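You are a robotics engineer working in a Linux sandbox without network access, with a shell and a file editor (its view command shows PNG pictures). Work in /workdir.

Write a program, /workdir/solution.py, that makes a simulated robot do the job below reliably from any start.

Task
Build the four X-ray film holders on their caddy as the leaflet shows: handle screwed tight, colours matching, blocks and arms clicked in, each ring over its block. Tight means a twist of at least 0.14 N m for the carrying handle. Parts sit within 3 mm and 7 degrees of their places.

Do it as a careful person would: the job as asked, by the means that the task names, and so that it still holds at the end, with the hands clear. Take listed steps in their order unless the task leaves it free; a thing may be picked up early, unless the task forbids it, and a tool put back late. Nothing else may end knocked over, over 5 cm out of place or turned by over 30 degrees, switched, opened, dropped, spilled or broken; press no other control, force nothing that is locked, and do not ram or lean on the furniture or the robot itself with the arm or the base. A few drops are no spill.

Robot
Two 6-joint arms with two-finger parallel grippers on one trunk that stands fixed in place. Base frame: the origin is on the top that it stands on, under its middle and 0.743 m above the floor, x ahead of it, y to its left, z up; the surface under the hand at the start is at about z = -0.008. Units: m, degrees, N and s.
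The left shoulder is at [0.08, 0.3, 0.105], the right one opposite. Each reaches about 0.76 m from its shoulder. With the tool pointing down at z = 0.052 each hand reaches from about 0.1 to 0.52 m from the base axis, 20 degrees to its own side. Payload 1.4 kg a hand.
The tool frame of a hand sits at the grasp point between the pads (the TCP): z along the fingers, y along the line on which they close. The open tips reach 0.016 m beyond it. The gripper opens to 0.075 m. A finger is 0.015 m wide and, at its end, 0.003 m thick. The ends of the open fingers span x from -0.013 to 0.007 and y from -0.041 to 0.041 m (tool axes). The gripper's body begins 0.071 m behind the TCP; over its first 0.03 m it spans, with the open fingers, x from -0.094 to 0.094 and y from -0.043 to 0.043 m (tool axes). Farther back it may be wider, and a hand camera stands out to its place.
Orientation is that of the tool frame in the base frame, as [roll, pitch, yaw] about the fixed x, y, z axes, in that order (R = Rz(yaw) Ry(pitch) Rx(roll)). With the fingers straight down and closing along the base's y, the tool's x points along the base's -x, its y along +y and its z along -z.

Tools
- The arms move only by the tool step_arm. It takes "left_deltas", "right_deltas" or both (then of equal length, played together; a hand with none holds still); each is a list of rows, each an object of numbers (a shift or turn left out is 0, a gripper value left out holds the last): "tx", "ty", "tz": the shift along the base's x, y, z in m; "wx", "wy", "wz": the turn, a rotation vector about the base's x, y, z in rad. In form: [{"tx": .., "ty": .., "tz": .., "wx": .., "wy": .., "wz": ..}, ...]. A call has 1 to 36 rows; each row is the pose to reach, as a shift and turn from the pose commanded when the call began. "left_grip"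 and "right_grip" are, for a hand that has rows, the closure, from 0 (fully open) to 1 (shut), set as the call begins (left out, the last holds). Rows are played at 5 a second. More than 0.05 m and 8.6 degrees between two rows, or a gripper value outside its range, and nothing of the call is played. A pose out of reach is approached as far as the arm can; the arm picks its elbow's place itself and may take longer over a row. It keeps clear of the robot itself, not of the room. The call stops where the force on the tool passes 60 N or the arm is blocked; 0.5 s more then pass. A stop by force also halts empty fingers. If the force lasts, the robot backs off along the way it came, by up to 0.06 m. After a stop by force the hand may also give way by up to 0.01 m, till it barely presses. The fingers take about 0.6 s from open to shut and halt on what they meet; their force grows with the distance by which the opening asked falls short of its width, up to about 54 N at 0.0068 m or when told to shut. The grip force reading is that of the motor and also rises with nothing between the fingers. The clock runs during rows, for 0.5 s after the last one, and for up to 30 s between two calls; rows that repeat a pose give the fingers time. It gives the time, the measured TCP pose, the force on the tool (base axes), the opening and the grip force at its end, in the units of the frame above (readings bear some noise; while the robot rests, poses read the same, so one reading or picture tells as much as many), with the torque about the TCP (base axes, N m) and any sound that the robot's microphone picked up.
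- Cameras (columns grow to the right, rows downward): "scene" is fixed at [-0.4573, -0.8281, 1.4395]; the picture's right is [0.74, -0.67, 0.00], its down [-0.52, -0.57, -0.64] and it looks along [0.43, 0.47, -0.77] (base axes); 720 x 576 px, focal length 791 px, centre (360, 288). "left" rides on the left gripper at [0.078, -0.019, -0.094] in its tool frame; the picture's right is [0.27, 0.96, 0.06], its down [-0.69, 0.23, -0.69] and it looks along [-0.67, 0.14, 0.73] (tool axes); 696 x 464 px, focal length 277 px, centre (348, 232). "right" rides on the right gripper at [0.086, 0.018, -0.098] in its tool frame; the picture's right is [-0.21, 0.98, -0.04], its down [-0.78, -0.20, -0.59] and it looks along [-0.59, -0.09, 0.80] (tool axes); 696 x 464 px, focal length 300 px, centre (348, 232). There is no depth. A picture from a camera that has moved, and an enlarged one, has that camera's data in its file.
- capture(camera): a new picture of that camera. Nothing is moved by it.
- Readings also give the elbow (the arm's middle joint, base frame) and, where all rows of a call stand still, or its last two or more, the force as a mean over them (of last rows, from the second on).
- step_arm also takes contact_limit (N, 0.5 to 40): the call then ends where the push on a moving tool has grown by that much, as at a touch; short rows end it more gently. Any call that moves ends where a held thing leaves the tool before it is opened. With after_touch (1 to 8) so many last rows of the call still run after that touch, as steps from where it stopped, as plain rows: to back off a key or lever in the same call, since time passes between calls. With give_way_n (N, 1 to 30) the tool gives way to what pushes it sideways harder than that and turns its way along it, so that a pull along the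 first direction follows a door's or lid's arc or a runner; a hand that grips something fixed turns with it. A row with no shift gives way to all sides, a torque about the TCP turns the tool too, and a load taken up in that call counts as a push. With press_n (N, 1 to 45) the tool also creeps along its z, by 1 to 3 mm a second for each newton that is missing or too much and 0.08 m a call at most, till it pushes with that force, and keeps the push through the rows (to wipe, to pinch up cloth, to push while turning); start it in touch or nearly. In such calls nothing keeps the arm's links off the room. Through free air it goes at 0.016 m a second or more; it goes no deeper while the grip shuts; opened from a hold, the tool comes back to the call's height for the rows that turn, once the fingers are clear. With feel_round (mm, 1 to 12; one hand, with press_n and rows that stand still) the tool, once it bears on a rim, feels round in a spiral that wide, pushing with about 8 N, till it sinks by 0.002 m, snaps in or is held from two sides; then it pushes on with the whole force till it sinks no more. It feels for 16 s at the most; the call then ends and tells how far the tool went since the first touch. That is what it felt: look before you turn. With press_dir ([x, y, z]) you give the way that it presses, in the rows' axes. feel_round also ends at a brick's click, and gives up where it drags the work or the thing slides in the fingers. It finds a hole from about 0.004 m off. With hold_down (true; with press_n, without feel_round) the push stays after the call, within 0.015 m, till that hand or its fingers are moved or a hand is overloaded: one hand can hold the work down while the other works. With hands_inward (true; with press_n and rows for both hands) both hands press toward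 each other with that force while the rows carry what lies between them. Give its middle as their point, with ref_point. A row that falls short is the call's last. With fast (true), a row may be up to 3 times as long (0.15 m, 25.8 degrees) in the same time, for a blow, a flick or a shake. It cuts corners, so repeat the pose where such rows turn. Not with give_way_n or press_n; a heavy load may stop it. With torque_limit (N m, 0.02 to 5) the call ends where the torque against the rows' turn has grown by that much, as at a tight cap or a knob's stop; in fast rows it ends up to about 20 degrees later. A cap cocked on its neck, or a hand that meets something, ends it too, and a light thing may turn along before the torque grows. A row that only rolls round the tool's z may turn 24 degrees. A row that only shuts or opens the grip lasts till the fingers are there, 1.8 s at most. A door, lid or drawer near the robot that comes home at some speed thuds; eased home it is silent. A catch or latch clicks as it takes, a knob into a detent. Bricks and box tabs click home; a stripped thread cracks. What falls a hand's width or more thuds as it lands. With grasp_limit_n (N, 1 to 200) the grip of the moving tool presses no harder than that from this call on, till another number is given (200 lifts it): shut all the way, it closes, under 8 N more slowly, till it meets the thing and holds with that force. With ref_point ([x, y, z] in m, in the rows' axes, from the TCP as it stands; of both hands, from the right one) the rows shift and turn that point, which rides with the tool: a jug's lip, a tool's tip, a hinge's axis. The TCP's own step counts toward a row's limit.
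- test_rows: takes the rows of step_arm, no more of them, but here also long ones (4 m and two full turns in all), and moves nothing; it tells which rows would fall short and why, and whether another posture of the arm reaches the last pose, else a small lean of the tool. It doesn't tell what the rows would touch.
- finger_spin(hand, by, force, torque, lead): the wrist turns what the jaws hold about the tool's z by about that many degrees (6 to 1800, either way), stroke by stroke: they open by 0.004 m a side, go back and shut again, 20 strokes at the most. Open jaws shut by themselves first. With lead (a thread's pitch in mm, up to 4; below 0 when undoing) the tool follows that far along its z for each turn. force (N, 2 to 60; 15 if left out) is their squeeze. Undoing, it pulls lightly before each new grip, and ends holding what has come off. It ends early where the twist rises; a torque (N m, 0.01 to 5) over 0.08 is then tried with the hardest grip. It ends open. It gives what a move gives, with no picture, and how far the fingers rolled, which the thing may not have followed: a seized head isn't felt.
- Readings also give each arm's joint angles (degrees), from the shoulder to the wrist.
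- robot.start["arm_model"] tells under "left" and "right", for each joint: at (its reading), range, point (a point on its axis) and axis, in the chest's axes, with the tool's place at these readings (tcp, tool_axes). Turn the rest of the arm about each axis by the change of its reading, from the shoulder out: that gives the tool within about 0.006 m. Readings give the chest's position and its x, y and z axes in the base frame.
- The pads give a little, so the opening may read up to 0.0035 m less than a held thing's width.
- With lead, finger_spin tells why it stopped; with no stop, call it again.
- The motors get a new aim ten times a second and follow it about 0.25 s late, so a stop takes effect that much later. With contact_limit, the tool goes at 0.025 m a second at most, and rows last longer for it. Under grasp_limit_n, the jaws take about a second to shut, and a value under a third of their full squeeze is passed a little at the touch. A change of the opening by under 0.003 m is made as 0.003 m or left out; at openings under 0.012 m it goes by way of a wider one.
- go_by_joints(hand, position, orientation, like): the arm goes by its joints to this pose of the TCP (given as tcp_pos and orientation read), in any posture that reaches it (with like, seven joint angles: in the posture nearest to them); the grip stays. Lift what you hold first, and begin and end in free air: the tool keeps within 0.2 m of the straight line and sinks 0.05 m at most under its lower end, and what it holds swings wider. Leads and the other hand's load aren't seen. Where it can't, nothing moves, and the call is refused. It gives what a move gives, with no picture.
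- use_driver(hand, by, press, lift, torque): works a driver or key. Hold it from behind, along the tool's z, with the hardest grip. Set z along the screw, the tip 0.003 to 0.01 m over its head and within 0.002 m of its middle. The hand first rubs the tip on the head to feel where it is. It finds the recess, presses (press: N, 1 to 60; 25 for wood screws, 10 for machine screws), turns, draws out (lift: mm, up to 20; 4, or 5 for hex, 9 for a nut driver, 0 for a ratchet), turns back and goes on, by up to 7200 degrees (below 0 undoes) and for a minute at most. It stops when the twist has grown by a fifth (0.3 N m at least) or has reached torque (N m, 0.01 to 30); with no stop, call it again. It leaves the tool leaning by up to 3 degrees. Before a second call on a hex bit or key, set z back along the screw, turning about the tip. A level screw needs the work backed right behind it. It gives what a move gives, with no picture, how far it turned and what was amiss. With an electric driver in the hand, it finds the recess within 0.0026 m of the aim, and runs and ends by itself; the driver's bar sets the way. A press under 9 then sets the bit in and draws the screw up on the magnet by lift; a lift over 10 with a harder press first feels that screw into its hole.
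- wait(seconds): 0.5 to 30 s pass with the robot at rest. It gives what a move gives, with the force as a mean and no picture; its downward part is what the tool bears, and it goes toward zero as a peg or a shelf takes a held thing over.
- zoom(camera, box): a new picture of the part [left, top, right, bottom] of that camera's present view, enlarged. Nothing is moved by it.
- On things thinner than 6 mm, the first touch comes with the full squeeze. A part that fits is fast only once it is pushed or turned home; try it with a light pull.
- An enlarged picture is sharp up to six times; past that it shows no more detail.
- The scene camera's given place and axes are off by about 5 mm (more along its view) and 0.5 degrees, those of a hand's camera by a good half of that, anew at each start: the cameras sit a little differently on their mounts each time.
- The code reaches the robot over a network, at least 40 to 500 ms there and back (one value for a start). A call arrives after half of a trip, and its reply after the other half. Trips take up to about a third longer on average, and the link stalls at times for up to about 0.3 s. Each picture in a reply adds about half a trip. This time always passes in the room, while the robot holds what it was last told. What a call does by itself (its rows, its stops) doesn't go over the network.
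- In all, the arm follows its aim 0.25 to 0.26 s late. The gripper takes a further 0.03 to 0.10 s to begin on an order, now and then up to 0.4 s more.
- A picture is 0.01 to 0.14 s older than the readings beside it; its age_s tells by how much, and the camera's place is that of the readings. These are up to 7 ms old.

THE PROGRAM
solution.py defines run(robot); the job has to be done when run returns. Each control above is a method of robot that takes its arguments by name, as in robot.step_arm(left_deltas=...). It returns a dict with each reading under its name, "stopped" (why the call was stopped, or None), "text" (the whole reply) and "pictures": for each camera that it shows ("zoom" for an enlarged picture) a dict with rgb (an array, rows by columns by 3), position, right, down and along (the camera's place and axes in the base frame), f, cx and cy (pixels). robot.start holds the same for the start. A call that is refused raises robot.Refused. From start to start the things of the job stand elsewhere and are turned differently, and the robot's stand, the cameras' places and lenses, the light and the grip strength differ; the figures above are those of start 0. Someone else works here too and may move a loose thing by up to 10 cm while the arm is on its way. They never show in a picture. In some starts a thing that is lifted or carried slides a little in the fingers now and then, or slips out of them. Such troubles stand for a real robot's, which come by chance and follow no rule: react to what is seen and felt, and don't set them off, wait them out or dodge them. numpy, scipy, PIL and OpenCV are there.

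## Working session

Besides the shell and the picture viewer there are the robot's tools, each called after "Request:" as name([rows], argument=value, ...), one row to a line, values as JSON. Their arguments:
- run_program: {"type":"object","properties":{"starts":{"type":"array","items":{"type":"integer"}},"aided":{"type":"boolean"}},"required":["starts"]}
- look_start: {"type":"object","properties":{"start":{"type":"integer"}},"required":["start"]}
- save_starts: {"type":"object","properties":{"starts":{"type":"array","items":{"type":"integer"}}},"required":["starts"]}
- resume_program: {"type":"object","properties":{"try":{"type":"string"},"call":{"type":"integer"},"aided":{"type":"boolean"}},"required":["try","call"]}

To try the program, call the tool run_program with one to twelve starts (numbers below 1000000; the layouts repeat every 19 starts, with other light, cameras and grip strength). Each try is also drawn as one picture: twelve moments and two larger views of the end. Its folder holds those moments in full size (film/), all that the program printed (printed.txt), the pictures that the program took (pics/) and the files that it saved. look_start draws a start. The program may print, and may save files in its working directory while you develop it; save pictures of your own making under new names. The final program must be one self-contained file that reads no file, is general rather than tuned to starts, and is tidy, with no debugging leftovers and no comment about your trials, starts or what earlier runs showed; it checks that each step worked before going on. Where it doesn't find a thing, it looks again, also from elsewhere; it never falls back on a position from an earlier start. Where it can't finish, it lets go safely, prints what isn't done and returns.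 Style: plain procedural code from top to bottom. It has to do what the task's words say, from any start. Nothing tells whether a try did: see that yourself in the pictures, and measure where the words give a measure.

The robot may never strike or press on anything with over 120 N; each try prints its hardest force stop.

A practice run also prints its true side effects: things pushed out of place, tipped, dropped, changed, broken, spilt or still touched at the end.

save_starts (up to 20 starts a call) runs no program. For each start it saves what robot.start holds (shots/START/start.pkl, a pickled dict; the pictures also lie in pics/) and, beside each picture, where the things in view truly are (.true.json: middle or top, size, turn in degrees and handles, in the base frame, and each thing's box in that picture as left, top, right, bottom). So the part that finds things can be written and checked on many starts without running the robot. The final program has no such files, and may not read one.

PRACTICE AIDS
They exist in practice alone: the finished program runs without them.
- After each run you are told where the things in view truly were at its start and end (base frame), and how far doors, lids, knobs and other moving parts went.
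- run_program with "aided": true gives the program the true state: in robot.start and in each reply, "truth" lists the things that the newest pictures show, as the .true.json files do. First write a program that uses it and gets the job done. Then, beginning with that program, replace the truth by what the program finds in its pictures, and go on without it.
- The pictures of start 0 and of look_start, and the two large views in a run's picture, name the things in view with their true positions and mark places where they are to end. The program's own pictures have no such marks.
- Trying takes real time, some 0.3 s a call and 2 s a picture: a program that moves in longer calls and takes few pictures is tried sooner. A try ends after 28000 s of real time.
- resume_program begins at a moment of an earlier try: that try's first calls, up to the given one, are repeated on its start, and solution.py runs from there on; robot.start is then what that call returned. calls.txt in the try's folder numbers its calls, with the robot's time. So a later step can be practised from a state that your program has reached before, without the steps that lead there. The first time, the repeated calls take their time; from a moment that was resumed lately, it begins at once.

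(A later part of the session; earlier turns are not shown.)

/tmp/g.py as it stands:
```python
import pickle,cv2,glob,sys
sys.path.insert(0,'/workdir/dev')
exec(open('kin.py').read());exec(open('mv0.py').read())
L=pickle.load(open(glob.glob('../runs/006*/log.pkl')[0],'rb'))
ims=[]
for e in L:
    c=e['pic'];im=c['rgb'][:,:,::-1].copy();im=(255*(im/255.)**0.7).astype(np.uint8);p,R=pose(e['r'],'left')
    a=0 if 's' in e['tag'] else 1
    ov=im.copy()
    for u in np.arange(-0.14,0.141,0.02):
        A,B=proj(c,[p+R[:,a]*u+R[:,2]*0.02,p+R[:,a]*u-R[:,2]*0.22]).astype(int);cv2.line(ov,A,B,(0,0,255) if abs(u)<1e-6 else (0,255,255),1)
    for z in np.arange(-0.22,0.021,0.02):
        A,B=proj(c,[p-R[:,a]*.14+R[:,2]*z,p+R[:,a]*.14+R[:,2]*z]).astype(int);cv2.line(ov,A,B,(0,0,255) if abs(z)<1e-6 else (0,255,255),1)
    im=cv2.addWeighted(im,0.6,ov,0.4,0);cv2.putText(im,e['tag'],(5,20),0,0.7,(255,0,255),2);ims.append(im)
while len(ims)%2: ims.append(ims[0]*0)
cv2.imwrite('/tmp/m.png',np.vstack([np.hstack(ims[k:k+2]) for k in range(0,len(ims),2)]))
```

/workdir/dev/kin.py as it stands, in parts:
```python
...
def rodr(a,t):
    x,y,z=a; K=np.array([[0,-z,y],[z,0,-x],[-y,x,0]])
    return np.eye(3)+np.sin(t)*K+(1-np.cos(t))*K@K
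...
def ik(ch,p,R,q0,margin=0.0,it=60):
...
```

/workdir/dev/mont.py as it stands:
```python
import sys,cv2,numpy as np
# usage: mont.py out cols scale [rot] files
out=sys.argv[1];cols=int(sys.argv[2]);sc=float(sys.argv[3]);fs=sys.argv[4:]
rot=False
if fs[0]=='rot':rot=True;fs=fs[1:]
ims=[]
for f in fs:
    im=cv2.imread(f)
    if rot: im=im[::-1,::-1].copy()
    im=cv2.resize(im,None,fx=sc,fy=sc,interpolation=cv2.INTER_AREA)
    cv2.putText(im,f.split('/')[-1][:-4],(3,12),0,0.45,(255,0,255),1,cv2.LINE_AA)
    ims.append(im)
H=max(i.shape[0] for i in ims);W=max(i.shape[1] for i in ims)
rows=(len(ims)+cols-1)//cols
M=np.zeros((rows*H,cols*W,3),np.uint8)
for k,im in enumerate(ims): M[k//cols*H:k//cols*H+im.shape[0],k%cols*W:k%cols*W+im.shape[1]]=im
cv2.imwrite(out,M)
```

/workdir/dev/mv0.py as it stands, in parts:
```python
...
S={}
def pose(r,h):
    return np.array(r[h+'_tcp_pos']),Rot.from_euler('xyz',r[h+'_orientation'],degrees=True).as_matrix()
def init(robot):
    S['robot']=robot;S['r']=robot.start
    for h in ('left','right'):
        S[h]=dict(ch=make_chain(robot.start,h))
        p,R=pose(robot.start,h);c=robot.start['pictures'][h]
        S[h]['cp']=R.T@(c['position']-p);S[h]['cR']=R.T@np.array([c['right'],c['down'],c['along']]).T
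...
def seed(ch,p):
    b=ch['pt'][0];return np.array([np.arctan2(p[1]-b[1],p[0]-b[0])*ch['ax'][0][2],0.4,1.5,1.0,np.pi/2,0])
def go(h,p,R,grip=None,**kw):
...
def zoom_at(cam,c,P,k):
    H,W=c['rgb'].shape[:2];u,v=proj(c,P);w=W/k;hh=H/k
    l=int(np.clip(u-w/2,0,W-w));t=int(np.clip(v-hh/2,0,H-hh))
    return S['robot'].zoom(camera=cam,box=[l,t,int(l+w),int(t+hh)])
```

View /tmp/m.png

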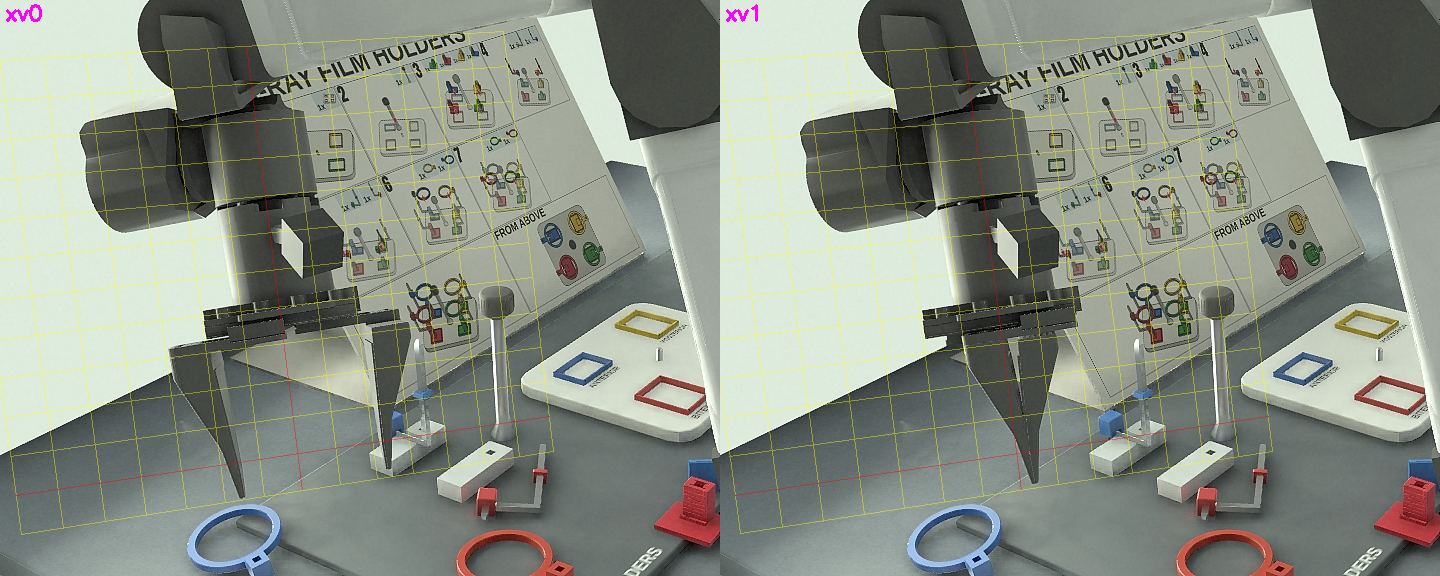

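```bash
cd /workdir/dev; cat > t2.py <<'EOF'
import cv2,pickle,time
LOG=[]
def rec(tag,r):
    for k,c in r['pictures'].items(): LOG.append(dict(tag=tag,pic=c,r={a:b for a,b in S['r'].items() if a!='pictures'}))
    return c
def run(robot):
    init(robot)
    T={t['name']:t for t in robot.start['truth']}
    sc=robot.start['pictures']['scene']
    h='left'
    P=np.array([0.25,0.48,0.10])
    v=sc['position']-(P+[0,0,0.08]);v/=np.linalg.norm(v)
    up=np.array([0,0,1.]);up-=v*(up@v);up/=np.linalg.norm(up);s=np.cross(v,up)
    go('right',[0.2,-0.55,0.2],rodr([0,0,1],-1.0)@rodr([0,1,0],-0.4)@D)
    go(h,[0.36,0.36,0.15],D)
    go(h,P,rodr([0,0,1],0.7)@D)
    for name,x in (('x-s',-s),('x-v',-v)):
        R=np.array([x,np.cross(-up,x),-up]).T
        ch=S[h]['ch'];q,e=ik(ch,P,R,seed(ch,P))
        print(name,e,np.degrees(q))
        if e>1e-3: continue
        for g in (0,1):
            go(h,P,R,grip=g);S['r']=robot.wait(seconds=1)
            rec(name+str(g),zoom_at('scene',sc,P+up*(0.09 if g==0 else 0.03),1.7 if g==0 else 3.5))
    go(h,[0.0,0.55,0.2],rodr([0,0,1],1.8)@rodr([0,1,0],-0.4)@D)
    go(h,[-0.2,0.35,0.2],rodr([0,0,1],2.4)@rodr([0,1,0],-0.4)@D)
    h='right'
    go(h,[0.3,-0.2,0.15],rodr([0,0,1],0.4)@D)
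    C=np.array(T['holder caddy']['centre'])
    for y,d in ((0.0,[0.04,-0.01,0.07]),(1.5,[0,0.04,0.07]),(2.6,[-0.04,0.02,0.07]),(-0.7,[0.02,-0.08,0.05])):
        t0=time.time()
        go(h,C+d,rodr([0,0,1],y)@D);S['r']=robot.wait(seconds=0.5)
        t1=time.time()
        c=rec('cad',robot.capture(camera=h))
        t2=time.time()
        for dx,dy in ((1,1),(1,-1),(-1,1),(-1,-1),(0,0)):
            rec('cadz',zoom_at(h,c,C+[dx*0.045,dy*0.055,0],3.5))
        print(t1-t0,t2-t1,time.time()-t2)
    pickle.dump(LOG,open('log.pkl','wb'))
    t0=time.time();a=np.random.rand(1000,1000);a@a;x=0
    for i in range(3000000):x+=i
    import os
    print('cpu',time.time()-t0,os.cpu_count(),os.getcwd(),os.path.exists('/workdir/dev'))
EOF
cat kin.py mv0.py t2.py > ../solution.py
```

```text
(no output)
```

Request:
run_program(starts=[14], aided=true)

```text
start 14: the program ran to its end; ended at 89 s after 49 calls; force stops 0; side effects: none; picture: runs/007_start14/film.png
truly, at the start (base frame, m): blue aiming ring middle [0.425, 0.431, 0.006], turned 158.0 degrees; yellow aiming ring middle [0.443, -0.314, 0.007], turned -93.0 degrees; red aiming ring middle [0.242, 0.356, 0.009], turned 179.0 degrees; green aiming ring middle [0.192, -0.341, 0.009], turned 179.0 degrees; carrying handle middle [0.354, 0.217, 0.066], turned 68.0 degrees; blue bite block middle [0.179, 0.192, 0.014], turned 33.0 degrees; blue aiming arm middle [0.4, 0.277, 0.056], turned -2.0 degrees; yellow bite block middle [0.371, -0.282, 0.018], turned 89.0 degrees; yellow aiming arm middle [0.314, -0.291, 0.01], turned 171.0 degrees; red bite block middle [0.163, 0.253, 0.018], turned 90.0 degrees; red aiming arm middle [0.301, 0.275, 0.01], turned 31.0 degrees; green bite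 block middle [0.216, -0.204, 0.018], turned 54.0 degrees; green aiming arm middle [0.287, -0.212, 0.01], turned -27.0 degrees; holder caddy middle [0.298, 0.06, 0.015], turned -92.0 degrees; film holder work board middle [0.297, 0.033, 0.006], turned -92.0 degrees; leaflet middle [0.557, 0.016, 0.128], turned -92.0 degrees
truly, at the end (base frame, m): blue aiming ring middle [0.425, 0.431, 0.006], turned 158.0 degrees; red aiming ring middle [0.242, 0.356, 0.009], turned 179.0 degrees; green aiming ring middle [0.192, -0.341, 0.009], turned 179.0 degrees; carrying handle middle [0.354, 0.217, 0.066], turned 68.0 degrees; blue aiming arm middle [0.4, 0.277, 0.056], turned -2.0 degrees; red aiming arm middle [0.301, 0.275, 0.01], turned 31.0 degrees; green bite block middle [0.216, -0.204, 0.018], turned 54.0 degrees; green aiming arm middle [0.287, -0.212, 0.01], turned -27.0 degrees; film holder work board middle [0.297, 0.033, 0.006], turned -92.0 degrees; holder caddy middle [0.298, 0.06, 0.015], turned -92.0 degrees; leaflet middle [0.557, 0.016, 0.128], turned -92.0 degrees; jaw work board middle [0.302, 0.033, -0.226], turned -92.0 degrees
go right [ 0.2  -0.55  0.2 ] err mm [ 0.8 -0.5 -1.5] [0.3 0.4 0.1] None [1.3, -2.9, 4.1]
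go left [0.36 0.36 0.15] err mm [ 4.2 -0.4 -2.5] [-0.3 -0.1  0.3] None [3.3, 0.2, 1.0]
go left [0.25 0.48 0.1 ] err mm [-3.1  0.1  1.7] [-0.4  0.7 -0.9] None [2.5, 1.0, 0.9]
x-s 6.860470496324319e-08 [-29.23337587  13.20809465 100.28894822  75.02420578 117.37296392
  18.06156945]
go left [0.25 0.48 0.1 ] err mm [-2.6  0.   0.8] [ 0.2 -1.2  0.1] None [-4.1, -0.3, -1.2]
go left [0.25 0.48 0.1 ] err mm [-0.8  0.2  0. ] [0.2 0.4 0.1] None [-4.3, -0.5, -0.7]
x-v 1.2824361298579974e-09 [-34.63895243   0.62919027 109.52845219  75.54438081 118.04291291
 102.00237822]
go left [0.25 0.48 0.1 ] err mm [5.  0.9 0.2] [-0.6  0.4 -0.5] None [2.9, 1.3, 0.3]
go left [0.25 0.48 0.1 ] err mm [ 0.3 -1.  -0.3] [-0.2  0.   0.4] None [3.6, 1.1, 0.7]
go left [0.   0.55 0.2 ] err mm [-1.4 -0.6 -4.9] [-1.3 -0.4  0.8] None [1.0, 0.3, -1.7]
UNREACH left [-0.2, 0.35, 0.2] 0.1428455290111719
go right [ 0.3  -0.2   0.15] err mm [ 0.5 -0.8  2.6] [ 1.  -1.2 -0.2] None [-1.0, -1.8, -0.1]
UNREACH right [0.338 0.05  0.085] 0.013614745102894878
0.785146951675415 0.6696577072143555 3.513065814971924
UNREACH right [0.298 0.1   0.085] 0.04455690527373818
0.8008456230163574 0.7837567329406738 3.2007594108581543
go right [0.258 0.08  0.085] err mm [-2.  -2.5  1.6] [-0.3 -0.9 -0.6] None [-0.7, -4.4, -1.5]
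4.111299991607666 0.7859351634979248 3.2883260250091553
go right [ 0.318 -0.02   0.065] err mm [-0.8  4.2 -5.6] [-0.6  0.6  1.4] None [2.4, 2.6, -0.1]
5.380721092224121 0.6031167507171631 3.071223735809326
cpu 0.12029218673706055 2 /workdir/runs/007_start14 True
```

```bash
cd /workdir/dev; sed -i "s/006/007/; s/^for e in L:/for e in L[:4]:/" /tmp/g.py; python3 /tmp/g.py; python3 mont.py /tmp/m2.png 3 0.8 rot $(ls ../runs/007*/pics/*.png | tail -6)
```

```text
(no output)
```

View /tmp/m.png

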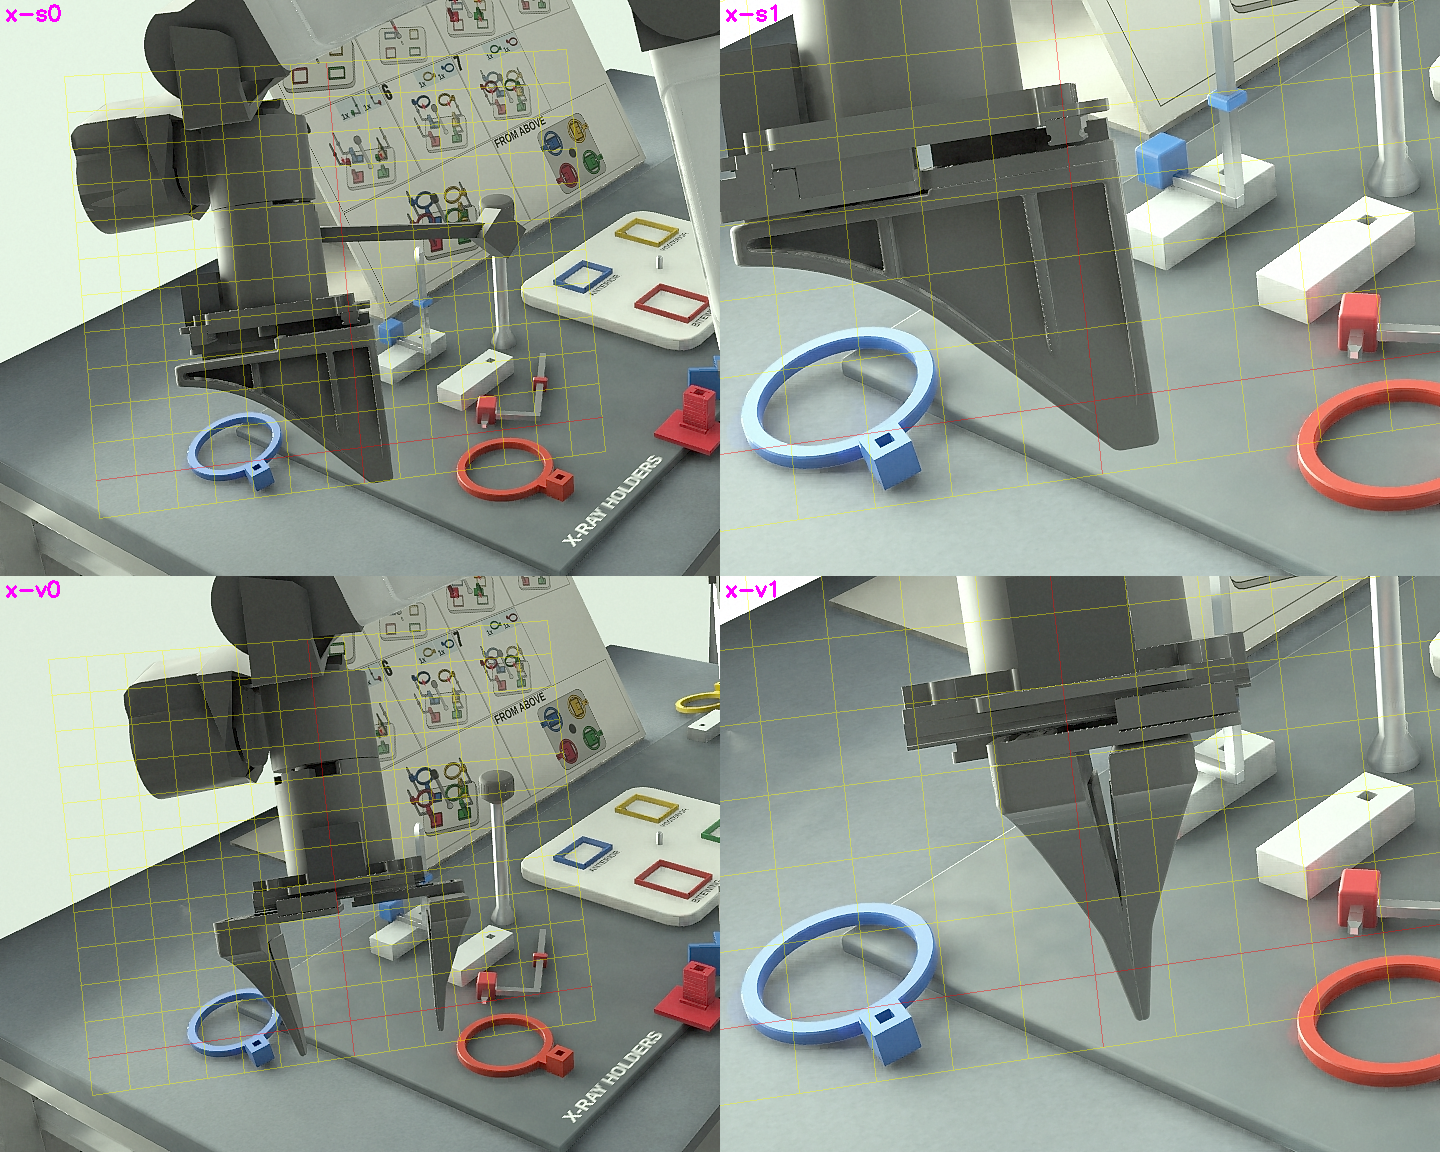

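View /tmp/m2.png

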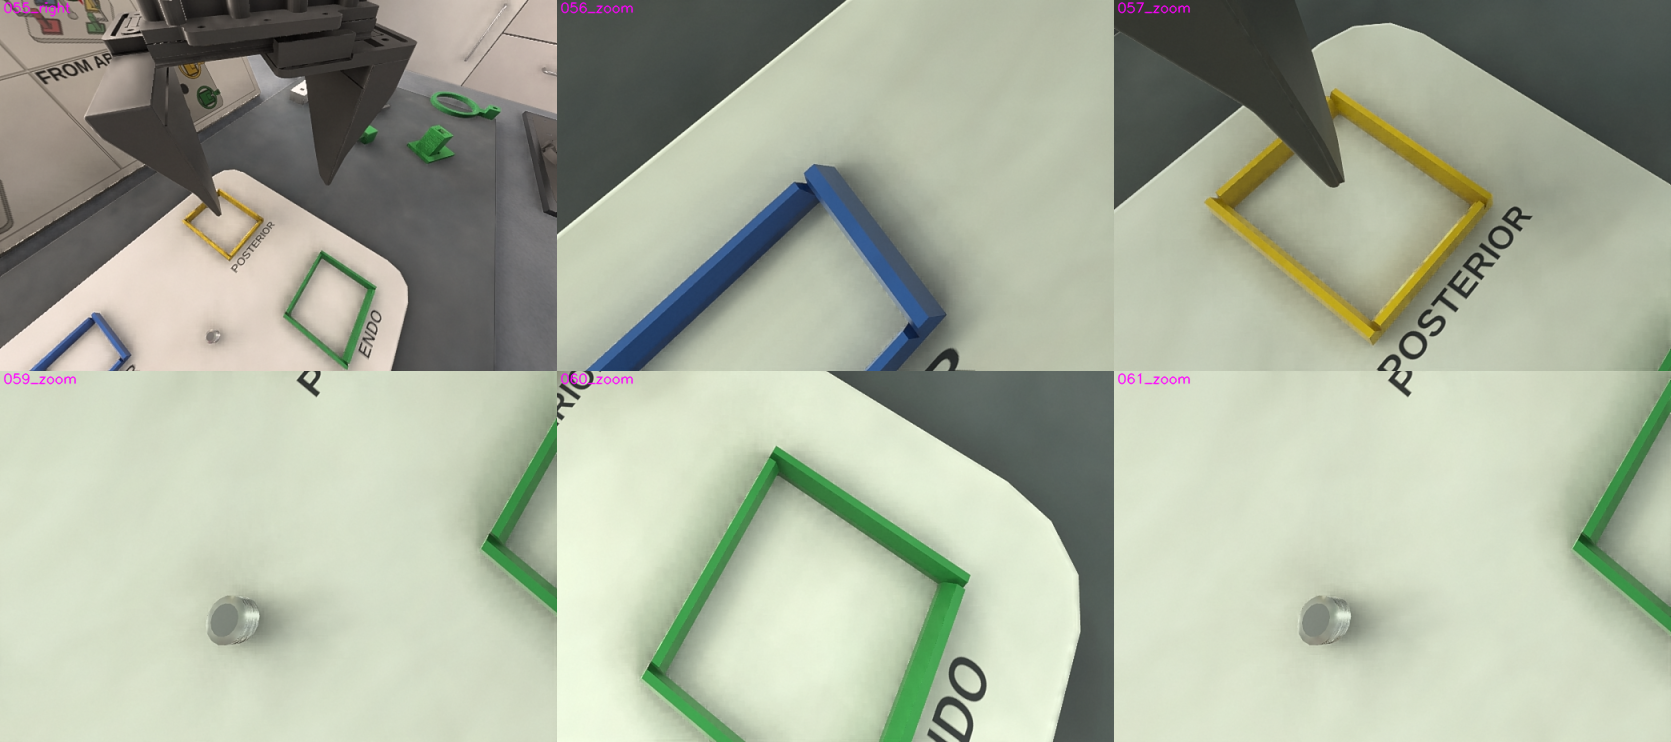

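```bash
cd /workdir/dev
cat > t3.py <<'EOF'
def st(h,rows,**kw):
    a={h+'_deltas':[dict(zip(('tx','ty','tz','wx','wy','wz'),map(float,r))) for r in rows]};a.update(kw)
    S['r']=S['robot'].step_arm(**a);return S['r']
def run(robot):
    init(robot);h='right';np.set_printoptions(precision=2,suppress=True,linewidth=200)
    go(h,[0.33,-0.05,0.09],rodr([0,0,1],0.7)@D)
    p0,R0=pose(S['r'],h);cmd=np.zeros(3)
    def rep(tag):
        p,R=pose(S['r'],h);print(tag,'cmd',cmd*1000,'err',(p-p0-cmd)*1000,np.degrees(Rot.from_matrix(R@R0.T).as_rotvec()),S['r'][h+'_wrist_force'],S['r'][h+'_torque'],S['r']['clock'])
    for i in range(2): st(h,[[0]*6]);rep('zero')
    S['r']=robot.wait(seconds=3);rep('wait')
    for ax in (0,2):
        for s in (1,1,1,1,1,1,-1,-1,-1,-1,-1,-1):
            d=np.zeros(6);d[ax]=s*0.001;cmd+=d[:3];st(h,[d]);rep('ax%d'%ax)
    rng=np.random.default_rng(0)
    for i in range(4):
        d=np.r_[rng.uniform(-.02,.02,3)-cmd,0,0,0];cmd+=d[:3];st(h,[d/2,d]);rep('move')
        st(h,[[0]*6]*3);rep('  zero')
EOF
cat kin.py mv0.py t3.py > ../solution.py
```

```text
(no output)
```

Request:
run_program(starts=[0], aided=true)

```text
start 0: the program ran to its end; ended at 45 s after 36 calls; force stops 0; side effects: none; picture: runs/008_start0/film.png
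truly, at the start (base frame, m): blue aiming ring middle [0.439, 0.355, 0.007], turned -138.0 degrees; yellow aiming ring middle [0.406, -0.342, 0.007], turned 7.0 degrees; red aiming ring middle [0.178, 0.389, 0.004], turned 93.0 degrees; green aiming ring middle [0.274, -0.374, 0.006], turned -88.0 degrees; carrying handle middle [0.375, 0.196, 0.064], turned 35.0 degrees; blue bite block middle [0.172, 0.293, 0.007], turned 154.0 degrees; blue aiming arm middle [0.472, 0.261, 0.004], turned 175.0 degrees; yellow bite block middle [0.319, -0.224, 0.015], turned -146.0 degrees; yellow aiming arm middle [0.487, -0.374, 0.004], turned 83.0 degrees; red bite block middle [0.27, 0.284, 0.015], turned 26.0 degrees; red aiming arm middle [0.331, 0.423, 0.003], turned -143.0 degrees; green bite block middle [0.075, -0.144, 0.008], turned 168.0 degrees; green aiming arm middle [0.498, -0.241, 0.004], turned -176.0 degrees; holder caddy middle [0.341, 0.046, 0.013], turned -89.0 degrees; film holder work board middle [0.341, 0.019, 0.003], turned -89.0 degrees; leaflet middle [0.605, 0.036, 0.125], turned -88.0 degrees
truly, at the end (base frame, m): blue aiming ring middle [0.439, 0.355, 0.007], turned -138.0 degrees; yellow aiming ring middle [0.406, -0.342, 0.007], turned 7.0 degrees; red aiming ring middle [0.178, 0.389, 0.004], turned 93.0 degrees; green aiming ring middle [0.274, -0.374, 0.006], turned -88.0 degrees; carrying handle middle [0.375, 0.196, 0.064], turned 35.0 degrees; blue bite block middle [0.172, 0.293, 0.007], turned 154.0 degrees; blue aiming arm middle [0.472, 0.261, 0.004], turned 175.0 degrees; yellow bite block middle [0.319, -0.224, 0.015], turned -146.0 degrees; yellow aiming arm middle [0.487, -0.374, 0.004], turned 83.0 degrees; red bite block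 middle [0.27, 0.284, 0.015], turned 26.0 degrees; red aiming arm middle [0.331, 0.423, 0.003], turned -143.0 degrees; green bite block middle [0.075, -0.144, 0.008], turned 168.0 degrees; green aiming arm middle [0.498, -0.241, 0.004], turned -176.0 degrees; film holder work board middle [0.341, 0.019, 0.003], turned -89.0 degrees; holder caddy middle [0.341, 0.046, 0.013], turned -89.0 degrees; leaflet middle [0.605, 0.036, 0.125], turned -88.0 degrees
.  ] [0.8, 0.6, -0.1] [0.05, 0.01, -0.03] 18.2
ax0 cmd [2. 0. 0.] err [2.1 2.9 0. ] [ 0.26 -0.31 -0.  ] [2.0, 2.0, 2.0] [0.03, 0.0, 0.02] 19.2
ax0 cmd [1. 0. 0.] err [ 1.9  1.5 -1.6] [0. 0. 0.] [1.8, 2.0, 0.5] [0.01, 0.06, 0.02] 20.3
ax0 cmd [0. 0. 0.] err [ 2.1  1.4 -2.4] [-0.06  0.08  0.1 ] [4.3, 4.2, 1.9] [0.01, 0.07, 0.05] 21.4
ax2 cmd [0. 0. 1.] err [ 1.9  1.1 -3.9] [-0.21  0.09  0.1 ] [1.7, 2.2, 2.0] [0.02, 0.02, 0.01] 22.4
ax2 cmd [0. 0. 2.] err [ 1.5  0.8 -4.8] [-0.27  0.16  0.1 ] [1.7, 1.3, -0.3] [0.0, 0.05, -0.01] 23.5
ax2 cmd [0. 0. 3.] err [ 1.3  0.7 -5.8] [-0.33  0.24  0.1 ] [-0.4, -1.4, 0.6] [0.04, -0.01, 0.02] 24.5
ax2 cmd [0. 0. 4.] err [ 1.   0.5 -6.7] [-0.4   0.32  0.1 ] [0.3, -0.8, -1.7] [0.06, 0.0, 0.05] 25.5
ax2 cmd [0. 0. 5.] err [ 0.4  0.  -6.7] [-0.53  0.47  0.1 ] [-1.5, -1.4, -1.2] [0.05, 0.0, 0.04] 26.6
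ax2 cmd [0. 0. 6.] err [ 0.1 -0.3 -7.5] [-0.59  0.55  0.1 ] [-0.3, -0.6, -2.0] [0.04, -0.03, 0.06] 27.6
ax2 cmd [0. 0. 5.] err [ 0.1 -0.3 -6.5] [-0.59  0.55  0.1 ] [-1.3, -0.9, -2.1] [0.0, -0.03, 0.0] 28.6
ax2 cmd [0. 0. 4.] err [ 0.4 -0.3 -5.7] [-0.53  0.47  0.1 ] [0.3, -0.6, -1.7] [0.04, 0.02, 0.09] 29.7
ax2 cmd [0. 0. 3.] err [ 0.4 -0.4 -4.7] [-0.53  0.47  0.1 ] [0.5, -0.4, -0.5] [0.02, 0.03, 0.03] 30.8
ax2 cmd [0. 0. 2.] err [ 0.3 -0.1 -3.7] [-0.53  0.47  0.1 ] [-0.3, 0.4, -0.3] [0.03, 0.06, 0.03] 31.8
ax2 cmd [0. 0. 1.] err [ 1.1  0.5 -3. ] [-0.4   0.32  0.1 ] [0.5, 0.7, -0.1] [0.01, 0.08, 0.05] 32.8
ax2 cmd [0. 0. 0.] err [ 1.7  1.3 -2.5] [-0.27  0.16  0.1 ] [5.5, 4.3, 2.1] [-0.02, 0.06, 0.01] 33.8
move cmd [  5.48  -9.21 -18.36] err [ 1.22  2.71 -4.24] [-0.33  0.24 -0.1 ] [3.4, 3.7, 1.5] [-0.02, 0.06, -0.02] 35.1
  zero cmd [  5.48  -9.21 -18.36] err [ 1.12  2.71 -4.24] [-0.4   0.32 -0.1 ] [2.3, 2.8, 1.5] [-0.04, 0.04, -0.03] 36.5
move cmd [-19.34  12.53  16.51] err [ 2.74  0.77 -7.71] [-0.66  0.62 -0.1 ] [2.2, 2.0, -0.5] [0.06, 0.0, 0.07] 37.7
  zero cmd [-19.34  12.53  16.51] err [ 2.84  0.87 -7.71] [-0.66  0.62 -0.1 ] [0.2, -0.7, -1.1] [0.03, 0.0, 0.03] 39.2
move cmd [4.27 9.18 1.74] err [-2.17  0.52  1.46] [ 0.  -0.  -0.1] [-2.9, -2.6, -0.7] [-0.01, 0.05, -0.01] 40.4
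  zero cmd [4.27 9.18 1.74] err [-1.27  1.42  1.06] [ 0.06 -0.08 -0.2 ] [-2.4, -1.3, -0.3] [0.05, 0.04, -0.02] 41.9
move cmd [ 17.4   12.63 -19.89] err [-2.    1.07  1.99] [ 0.06 -0.08 -0.1 ] [-4.2, -3.4, -1.0] [-0.03, 0.05, -0.02] 43.0
  zero cmd [ 17.4   12.63 -19.89] err [-2.    1.07  2.09] [ 0.06 -0.08 -0.1 ] [-3.8, -2.6, -1.2] [-0.01, 0.04, -0.05] 44.5
```

```bash
cd /workdir/dev; mkdir -p src; cat > src/00_head.py <<'EOF'
"""Builds the four X-ray film holders on their caddy, in the order of the leaflet."""
import itertools

import cv2
import numpy as np
from scipy.spatial import ConvexHull
from scipy.spatial.transform import Rotation

HANDS = ("left", "right")
OTHER = {"left": "right", "right": "left"}
MM = 0.001
DEG = np.pi / 180
X, Y, Z = np.eye(3)

S = {}          # state of the run: the robot, its last reply, both arms and the things seen


class Setback(Exception):
    """A step did not work; the part has to be looked for and tried anew."""


# ---------------------------------------------------------------- poses

def unit(v):
    return v / np.linalg.norm(v, axis=-1, keepdims=True)


def pose(p=(0, 0, 0), R=np.eye(3)):
    p, R = np.asarray(p, float), np.asarray(R, float)
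    T = np.zeros(np.broadcast_shapes(p.shape[:-1], R.shape[:-2]) + (4, 4))
    T[..., :3, :3], T[..., :3, 3], T[..., 3, 3] = R, p, 1
    return T


def turn(axis, angle):
    """Pose (or stack of poses) that turns about a unit axis through the origin."""
    a = np.asarray(angle, float)[..., None, None]
    K = np.zeros((4, 4))
    K[:3, :3] = [[0, -axis[2], axis[1]], [axis[2], 0, -axis[0]], [-axis[1], axis[0], 0]]
    return np.eye(4) + np.sin(a) * K + (1 - np.cos(a)) * (K @ K)


def inv(T):
    Rt = np.swapaxes(T[..., :3, :3], -1, -2)
    return pose(-(Rt @ T[..., :3, 3:])[..., 0], Rt)


def place(T, points):
    """Points given in the frame T, in the frame that T is given in."""
    points = np.asarray(points, float)
    if points.ndim == 1:
        return T[..., :3, :3] @ points + T[..., :3, 3]
    return points @ np.swapaxes(T[..., :3, :3], -1, -2) + T[..., None, :3, 3]


def nudged(T, d):
    """T shifted by d[:3] and turned about its own origin by the rotation vector d[3:]."""
    return pose(T[:3, 3] + d[:3], cv2.Rodrigues(np.asarray(d[3:6], float))[0] @ T[:3, :3])


def offset(T, origin):
    """The nudge that takes origin to T."""
    R = T[..., :3, :3] @ np.swapaxes(origin[..., :3, :3], -1, -2)
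    w = Rotation.from_matrix(R.reshape(-1, 3, 3)).as_rotvec().reshape(R.shape[:-1])
    return np.concatenate([T[..., :3, 3] - origin[..., :3, 3], w], -1)


def norm(v):
    return np.linalg.norm(v, axis=-1)


EOF
cat > src/10_kin.py <<'EOF'
# ---------------------------------------------------------------- kinematics

SHOULDER_OUT, UPPER_ARM, FOREARM, WRIST_LINK = 0.02, 0.264, (0.245, 0, 0.06), 0.074
WRIST_IN_TOOL = np.array([-0.044, 0, -0.1664])
LINKS = [pose(p) for p in ((0, 0, 0), (SHOULDER_OUT, 0, 0), (0, 0, UPPER_ARM), FOREARM,
                           (WRIST_LINK, 0, 0), (0, 0, 0))]
AXES = (Z, Y, Y, Y, Z, X)
FLANGE = turn(Y, 90 * DEG) @ pose(-WRIST_IN_TOOL)
USED_JOINTS = [0, 1, 3, 4, 5, 6]


def angles_of(hand, degrees):
    """Joint readings as right-handed angles about AXES."""
    s = -1 if hand == "left" else 1
    used = np.asarray(degrees, float)[..., USED_JOINTS]
    return (used - [0, 0, 90, 0, 90, 0]) * [s, 1, 1, 1, -s, s] * DEG


def link_frames(hand, q):
    """The frames of the six links and of the tool."""
    frames, T = [], pose(S[hand]["base"])
    for i in range(6):
        T = T @ LINKS[i] @ turn(AXES[i], q[..., i])
        frames.append(T)
    return frames + [T @ FLANGE]


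def forward(hand, q):
    return link_frames(hand, q)[-1]


def inverse(hand, T):
    """Elbow-up joint angles for tool poses; NaN where the arm is too short."""
    w = place(T, WRIST_IN_TOOL) - S[hand]["base"]
    q1 = np.arctan2(w[..., 1], w[..., 0])
    R = (turn(Z, -q1) @ T @ inv(FLANGE))[..., :3, :3]
    pitch = np.arctan2(-R[..., 2, 0], R[..., 0, 0])
    pitch = np.where(pitch < -2, pitch + 2 * np.pi, pitch)
    q5 = np.arcsin(np.clip(R[..., 1, 0], -1, 1))
    q6 = np.arctan2(-R[..., 1, 2], R[..., 1, 1])
    r = np.hypot(w[..., 0], w[..., 1]) - SHOULDER_OUT - WRIST_LINK * np.cos(pitch)
    z = w[..., 2] + WRIST_LINK * np.sin(pitch)
    fore, kink = norm(FOREARM), np.arctan2(FOREARM[0], FOREARM[2])
    cosine = (r * r + z * z - UPPER_ARM ** 2 - fore ** 2) / (2 * UPPER_ARM * fore)
    bend = np.arccos(np.where(np.abs(cosine) < 1, cosine, np.nan))
    q2 = np.arctan2(r, z) - np.arctan2(fore * np.sin(bend), UPPER_ARM + fore * np.cos(bend))
    q3 = bend - kink
    return np.stack([q1, q2, q3, pitch - q2 - q3, q5, q6], -1)


def joint_room(hand, q):
    """How far the joints are from their ends; negative where a posture can't be taken."""
    low, high = S[hand]["limits"]
    return np.nan_to_num(np.minimum(q - low, high - q).min(-1), nan=-1.0)


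def jacobian(hand, q):
    frames = link_frames(hand, q)
    tcp = frames[-1][..., :3, 3]
    axes = [F[..., :3, :3] @ a for F, a in zip(frames, AXES)]
    return np.stack([np.concatenate([np.cross(a, tcp - F[..., :3, 3]), a], -1)
                     for F, a in zip(frames, axes)], -1)


def read_joints(hand, reply):
    """The motors' angles, sharpened with the finer reading of the tool's position."""
    q = angles_of(hand, reply[hand + "_joint angles"])
    R = Rotation.from_euler("xyz", reply[hand + "_orientation"], degrees=True).as_matrix()
    weight = np.repeat([0.1 * DEG / (0.1 * MM), 1], 3)
    A = jacobian(hand, q) * weight[:, None]
    b = offset(pose(reply[hand + "_tcp_pos"], R), forward(hand, q)) * weight
    return q + np.linalg.solve(A.T @ A + np.eye(6), A.T @ b)


EOF
cat > /tmp/k.py <<'EOF'
import pickle,glob
for f in ('00_head','10_kin'): exec(open(f'/workdir/dev/src/{f}.py').read())
np.set_printoptions(precision=3,suppress=True,linewidth=200)
for f in sorted(glob.glob('/workdir/shots/*/start.pkl'))[:18]:
    s=pickle.load(open(f,'rb'))
    o=[]
    for h in HANDS:
        m=s['arm_model'][h];b=np.array(s['chest position'])+[m['point'][0][0],m['point'][0][1],m['point'][1][2]]
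        S[h]=dict(base=b);q=angles_of(h,m['at']);T=forward(h,q)
        o+=[b*1000,(T[:3,3]-s['chest position']-m['tcp'])*1000, np.abs(inverse(h,T)-q).max().round(6)]
    print(*o,s['chest axes'][0])
L=pickle.load(open(glob.glob('/workdir/runs/007*/log.pkl')[0],'rb'))
for e in L[:4]+L[4::6]:
  for h in HANDS:
    r=e['r'];q=read_joints(h,r);print((q-angles_of(h,r[h+'_joint angles']))/DEG,(forward(h,q)[:3,3]-r[h+'_tcp_pos'])*1000)
EOF
python3 /tmp/k.py
```

```text
[ 60.1 300.  105. ] [ 0.017 -0.014 -0.114] 0.0 [  60.1 -300.   105. ] [ 0.042  0.009 -0.17 ] 0.0 [1.0, 0.0, 0.0]
[ 60.  299.8 105. ] [-0.005 -0.043 -0.123] 0.0 [  60.  -300.2  105. ] [-0.063  0.012 -0.085] 0.0 [1.0, 0.0, 0.0]
[ 59.9 299.9 105.1] [-0.012 -0.031 -0.187] 0.0 [  59.9 -300.1  105.1] [-0.026  0.021 -0.08 ] 0.0 [1.0, 0.0, 0.0]
[ 60.1 300.1 104.9] [-0.033  0.072 -0.103] 0.0 [  60.1 -299.9  104.9] [ 0.03  -0.029 -0.133] 0.0 [1.0, 0.0, 0.0]
[ 60.  299.7 104.9] [ 0.035  0.004 -0.053] 0.0 [  60.  -300.3  104.9] [-0.043 -0.071 -0.089] 0.0 [1.0, 0.0, 0.0]
[ 60.1 300.  105. ] [-0.004  0.022 -0.08 ] 0.0 [  60.1 -300.   105. ] [-0.049  0.02  -0.206] 0.0 [1.0, 0.0, 0.0]
[ 60.  299.9 104.9] [-0.017 -0.01  -0.095] 0.0 [  60.  -300.1  104.9] [ 0.002 -0.053 -0.173] 0.0 [1.0, 0.0, 0.0]
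[ 59.9 300.  105.1] [-0.061 -0.016 -0.174] 0.0 [  59.9 -300.   105.1] [-0.026  0.002 -0.078] 0.0 [1.0, 0.0, 0.0]
[ 60.1 300.1 105.1] [ 0.028  0.019 -0.106] 0.0 [  60.1 -299.9  105.1] [ 0.053  0.053 -0.161] 0.0 [1.0, 0.0, 0.0]
[ 60.1 300.  105. ] [-0.033 -0.008 -0.155] 0.0 [  60.1 -300.   105. ] [-0.002 -0.015 -0.155] 0.0 [1.0, 0.0, 0.0]
[ 60.1 300.2 104.9] [ 0.007  0.034 -0.158] 0.0 [  60.1 -299.8  104.9] [-0.006  0.045 -0.192] 0.0 [1.0, 0.0, 0.0]
[ 60.1 300.1 105.1] [-0.049 -0.06  -0.12 ] 0.0 [  60.1 -299.9  105.1] [-0.036  0.009 -0.137] 0.0 [1.0, 0.0, 0.0]
[ 60.1 299.9 105.1] [-0.035 -0.011 -0.102] 0.0 [  60.1 -300.1  105.1] [-0.004  0.02  -0.146] 0.0 [1.0, 0.0, 0.0]
[ 59.9 300.1 104.9] [-0.05   0.054 -0.154] 0.0 [  59.9 -299.9  104.9] [ 0.044 -0.025 -0.122] 0.0 [1.0, 0.0, 0.0]
[ 60.  300.  105.1] [-0.017 -0.024 -0.146] 0.0 [  60.  -300.   105.1] [ 0.011  0.009 -0.081] 0.0 [1.0, 0.0, 0.0]
[ 60.  300.  105.2] [ 0.046  0.023 -0.144] 0.0 [  60.  -300.   105.2] [-0.056 -0.02  -0.12 ] 0.0 [1.0, 0.0, 0.0]
[ 60.  300.2 105. ] [-0.042  0.035 -0.139] 0.0 [  60.  -299.8  105. ] [ 0.043  0.015 -0.207] 0.0 [1.0, 0.0, 0.0]
[ 60.  300.1 104.9] [ 0.008  0.059 -0.153] 0.0 [  60.  -299.9  104.9] [ 0.019  0.012 -0.095] 0.0 [1.0, 0.0, 0.0]
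[-0.039 -0.014  0.012  0.035 -0.034  0.   ] [-0.001  0.011 -0.006]
[-0.033  0.029 -0.048 -0.013 -0.007 -0.031] [ 0.003  0.02  -0.013]
[-0.049 -0.018 -0.058 -0.001  0.007 -0.001] [-0.015  0.003 -0.011]
[-0.033  0.029 -0.048 -0.013 -0.007 -0.031] [ 0.003  0.02  -0.013]
[-0.006 -0.019 -0.019 -0.01  -0.025 -0.027] [-0.004  0.006 -0.002]
[-0.033  0.029 -0.048 -0.013 -0.007 -0.031] [ 0.003  0.02  -0.013]
[ 0.004 -0.074 -0.018  0.033  0.003  0.017] [ 0.011  0.004 -0.013]
[-0.033  0.029 -0.048 -0.013 -0.007 -0.031] [ 0.003  0.02  -0.013]
[-0.022 -0.041 -0.004  0.04  -0.034 -0.009] [-0.007  0.008 -0.007]
[ 0.019 -0.074 -0.024  0.076  0.015  0.012] [ 0.01  -0.002 -0.022]
[-0.022 -0.041 -0.004  0.04  -0.034 -0.009] [-0.007  0.008 -0.007]
[ 0.019 -0.074 -0.024  0.076  0.015  0.012] [ 0.01  -0.002 -0.022]
[-0.022 -0.041 -0.004  0.04  -0.034 -0.009] [-0.007  0.008 -0.007]
[-0.04  -0.033  0.017  0.019 -0.012  0.035] [0.004 0.013 0.   ]
[-0.022 -0.041 -0.004  0.04  -0.034 -0.009] [-0.007  0.008 -0.007]
[-0.027  0.001  0.015  0.045 -0.026 -0.014] [-0.004  0.004 -0.007]
```

```bash
cd /workdir/dev; sed -i 's/-0.1664/-0.1663/' src/10_kin.py; cat > t4.py <<'EOF'
import pickle
LOG=[]
def play(paths,tag,**kw):
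    a=dict(kw)
    for h,qs in paths.items():
        d=offset(forward(h,np.array(qs)),forward(h,S[h]['cmd']))
        a[h+'_deltas']=[dict(zip(('tx','ty','tz','wx','wy','wz'),map(float,r))) for r in d]
        S[h]['cmd']=np.array(qs[-1])
    r=S['robot'].step_arm(**a)
    for h in paths:
        S[h]['q']=read_joints(h,r)
        LOG.append(dict(tag=tag,h=h,cmd=S[h]['cmd'].copy(),q=S[h]['q'],F=np.r_[r[h+'_wrist_force'],r[h+'_torque']],text=r['text'],J=jacobian(h,S[h]['q'])))
def line(qs,tag,n):
    play({h:np.linspace(S[h]['cmd'],q,n+1)[1:] for h,q in qs.items()},tag)
def run(robot):
    s=robot.start;S['robot']=robot
    for h in HANDS:
        m=s['arm_model'][h];b=np.array(s['chest position'])+[m['point'][0][0],m['point'][0][1],m['point'][1][2]]
        S[h]=dict(base=b);S[h]['cmd']=S[h]['q']=read_joints(h,s)
    up={h:inverse(h,pose([0.36,S[h]['base'][1],0.22])@turn(Y,150*DEG)) for h in HANDS}
    line(up,'up',8)
    q0={'left':inverse('left',pose([0.3,0.55,0.1])@turn(Z,0.8)@turn(Y,175*DEG)),'right':inverse('right',pose([0.33,-0.05,0.08])@turn(Z,-0.3)@turn(Y,180*DEG))}
    line({h:np.r_[q0[h][0],up[h][1:]] for h in HANDS},'swing',12)
    line(q0,'down',14)
    for v in list(np.arange(0.2,1.7,0.2))+list(np.arange(1.4,-1.7,-0.2))+list(np.arange(-1.4,0.1,0.2)):
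        line({h:q0[h]+v*DEG*np.array([1,1,-1,1.5,1.5,1.5]) for h in HANDS},'step',1)
    rng=np.random.default_rng(0)
    for mode in ('plain','d1','d2'):
        for i in range(8):
            t={h:q0[h]+rng.uniform(-2,2,6)*DEG for h in HANDS}
            amp=np.array([0.8,0.8,-0.8,2,2,2])*DEG
            w={'plain':[0,0],'d1':[1.5,-1.3,1.1,-0.95,0.8,-0.65,0.5,-0.3,0],'d2':[1,1,-.8,-.8,.65,.65,-.5,-.5,.35,.35,0]}[mode]
            play({h:[t[h]]+[t[h]+amp*k for k in w] for h in HANDS},mode,fast=(mode!='plain'))
    pickle.dump(LOG,open('log.pkl','wb'))
EOF
cat src/00* src/10* t4.py > ../solution.py
```

```text
(no output)
```

Request:
run_program(starts=[0,3], aided=true)

```text
start 0: the program ran to its end; ended at 102 s after 59 calls; force stops 0; side effects: none; picture: runs/009_start0/film.png
truly, at the start (base frame, m): blue aiming ring middle [0.439, 0.355, 0.007], turned -138.0 degrees; yellow aiming ring middle [0.406, -0.342, 0.007], turned 7.0 degrees; red aiming ring middle [0.178, 0.389, 0.004], turned 93.0 degrees; green aiming ring middle [0.274, -0.374, 0.006], turned -88.0 degrees; carrying handle middle [0.375, 0.196, 0.064], turned 35.0 degrees; blue bite block middle [0.172, 0.293, 0.007], turned 154.0 degrees; blue aiming arm middle [0.472, 0.261, 0.004], turned 175.0 degrees; yellow bite block middle [0.319, -0.224, 0.015], turned -146.0 degrees; yellow aiming arm middle [0.487, -0.374, 0.004], turned 83.0 degrees; red bite block middle [0.27, 0.284, 0.015], turned 26.0 degrees; red aiming arm middle [0.331, 0.423, 0.003], turned -143.0 degrees; green bite block middle [0.075, -0.144, 0.008], turned 168.0 degrees; green aiming arm middle [0.498, -0.241, 0.004], turned -176.0 degrees; holder caddy middle [0.341, 0.046, 0.013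], turned -89.0 degrees; film holder work board middle [0.341, 0.019, 0.003], turned -89.0 degrees; leaflet middle [0.605, 0.036, 0.125], turned -88.0 degrees
truly, at the end (base frame, m): blue aiming ring middle [0.439, 0.355, 0.007], turned -138.0 degrees; yellow aiming ring middle [0.406, -0.342, 0.007], turned 7.0 degrees; red aiming ring middle [0.178, 0.389, 0.004], turned 93.0 degrees; green aiming ring middle [0.274, -0.374, 0.006], turned -88.0 degrees; carrying handle middle [0.375, 0.196, 0.064], turned 35.0 degrees; blue bite block middle [0.172, 0.293, 0.007], turned 154.0 degrees; blue aiming arm middle [0.472, 0.261, 0.004], turned 175.0 degrees; yellow bite block middle [0.319, -0.224, 0.015], turned -146.0 degrees; yellow aiming arm middle [0.487, -0.374, 0.004], turned 83.0 degrees; red bite block middle [0.27, 0.284, 0.015], turned 26.0 degrees; red aiming arm middle [0.331, 0.423, 0.003], turned -143.0 degrees; green bite block middle [0.075, -0.144, 0.008], turned 168.0 degrees; green aiming arm middle [0.498, -0.241, 0.004], turned -176.0 degrees; film holder work board middle [0.341, 0.019, 0.003], turned -89.0 degrees; holder caddy middle [0.341, 0.046, 0.013], turned -89.0 degrees; leaflet middle [0.605, 0.036, 0.125], turned -88.0 degrees

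start 3: the program ran to its end; ended at 97 s after 59 calls; force stops 0; side effects: none; picture: runs/009_start3/film.png
truly, at the start (base frame, m): blue aiming ring middle [0.351, 0.321, 0.007], turned -96.0 degrees; yellow aiming ring middle [0.399, -0.394, 0.007], turned 78.0 degrees; red aiming ring middle [0.132, 0.17, -0.001], turned 21.0 degrees; green aiming ring middle [0.251, -0.444, 0.004], turned -169.0 degrees; carrying handle middle [0.448, 0.112, 0.064], turned -46.0 degrees; blue bite block middle [0.175, 0.26, 0.004], turned -119.0 degrees; blue aiming arm middle [0.537, 0.318, 0.004], turned 69.0 degrees; yellow bite block middle [0.323, -0.29, 0.016], turned 144.0 degrees; yellow aiming arm middle [0.48, -0.337, 0.006], turned -30.0 degrees; red bite block middle [0.243, -0.275, 0.016], turned 90.0 degrees; red aiming arm middle [0.417, 0.239, 0.007], turned -106.0 degrees; green bite block middle [0.24, 0.07, 0.016], turned -166.0 degrees; green aiming arm middle [0.367, -0.295, 0.006], turned 117.0 degrees; goods tray middle [0.332, -0.394, -0.119], turned -95.0 degrees; film holder work board middle [0.36, -0.045, 0.004], turned -95.0 degrees; holder caddy middle [0.362, -0.018, 0.013], turned -95.0 degrees
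truly, at the end (base frame, m): blue aiming ring middle [0.351, 0.321, 0.007], turned -96.0 degrees; yellow aiming ring middle [0.399, -0.394, 0.007], turned 78.0 degrees; red aiming ring middle [0.132, 0.17, -0.001], turned 21.0 degrees; green aiming ring middle [0.251, -0.444, 0.004], turned -169.0 degrees; carrying handle middle [0.448, 0.112, 0.064], turned -46.0 degrees; blue bite block middle [0.175, 0.26, 0.004], turned -119.0 degrees; blue aiming arm middle [0.537, 0.318, 0.004], turned 69.0 degrees; yellow bite block middle [0.323, -0.29, 0.016], turned 144.0 degrees; yellow aiming arm middle [0.48, -0.337, 0.006], turned -30.0 degrees; red bite block middle [0.243, -0.275, 0.016], turned 90.0 degrees; red aiming arm middle [0.417, 0.239, 0.007], turned -106.0 degrees; green bite block middle [0.24, 0.07, 0.016], turned -166.0 degrees; green aiming arm middle [0.367, -0.295, 0.006], turned 117.0 degrees; holder caddy middle [0.362, -0.018, 0.013], turned -95.0 degrees; film holder work board middle [0.36, -0.045, 0.004], turned -95.0 degrees; leaflet middle [0.613, -0.069, 0.125], turned -95.0 degrees
```

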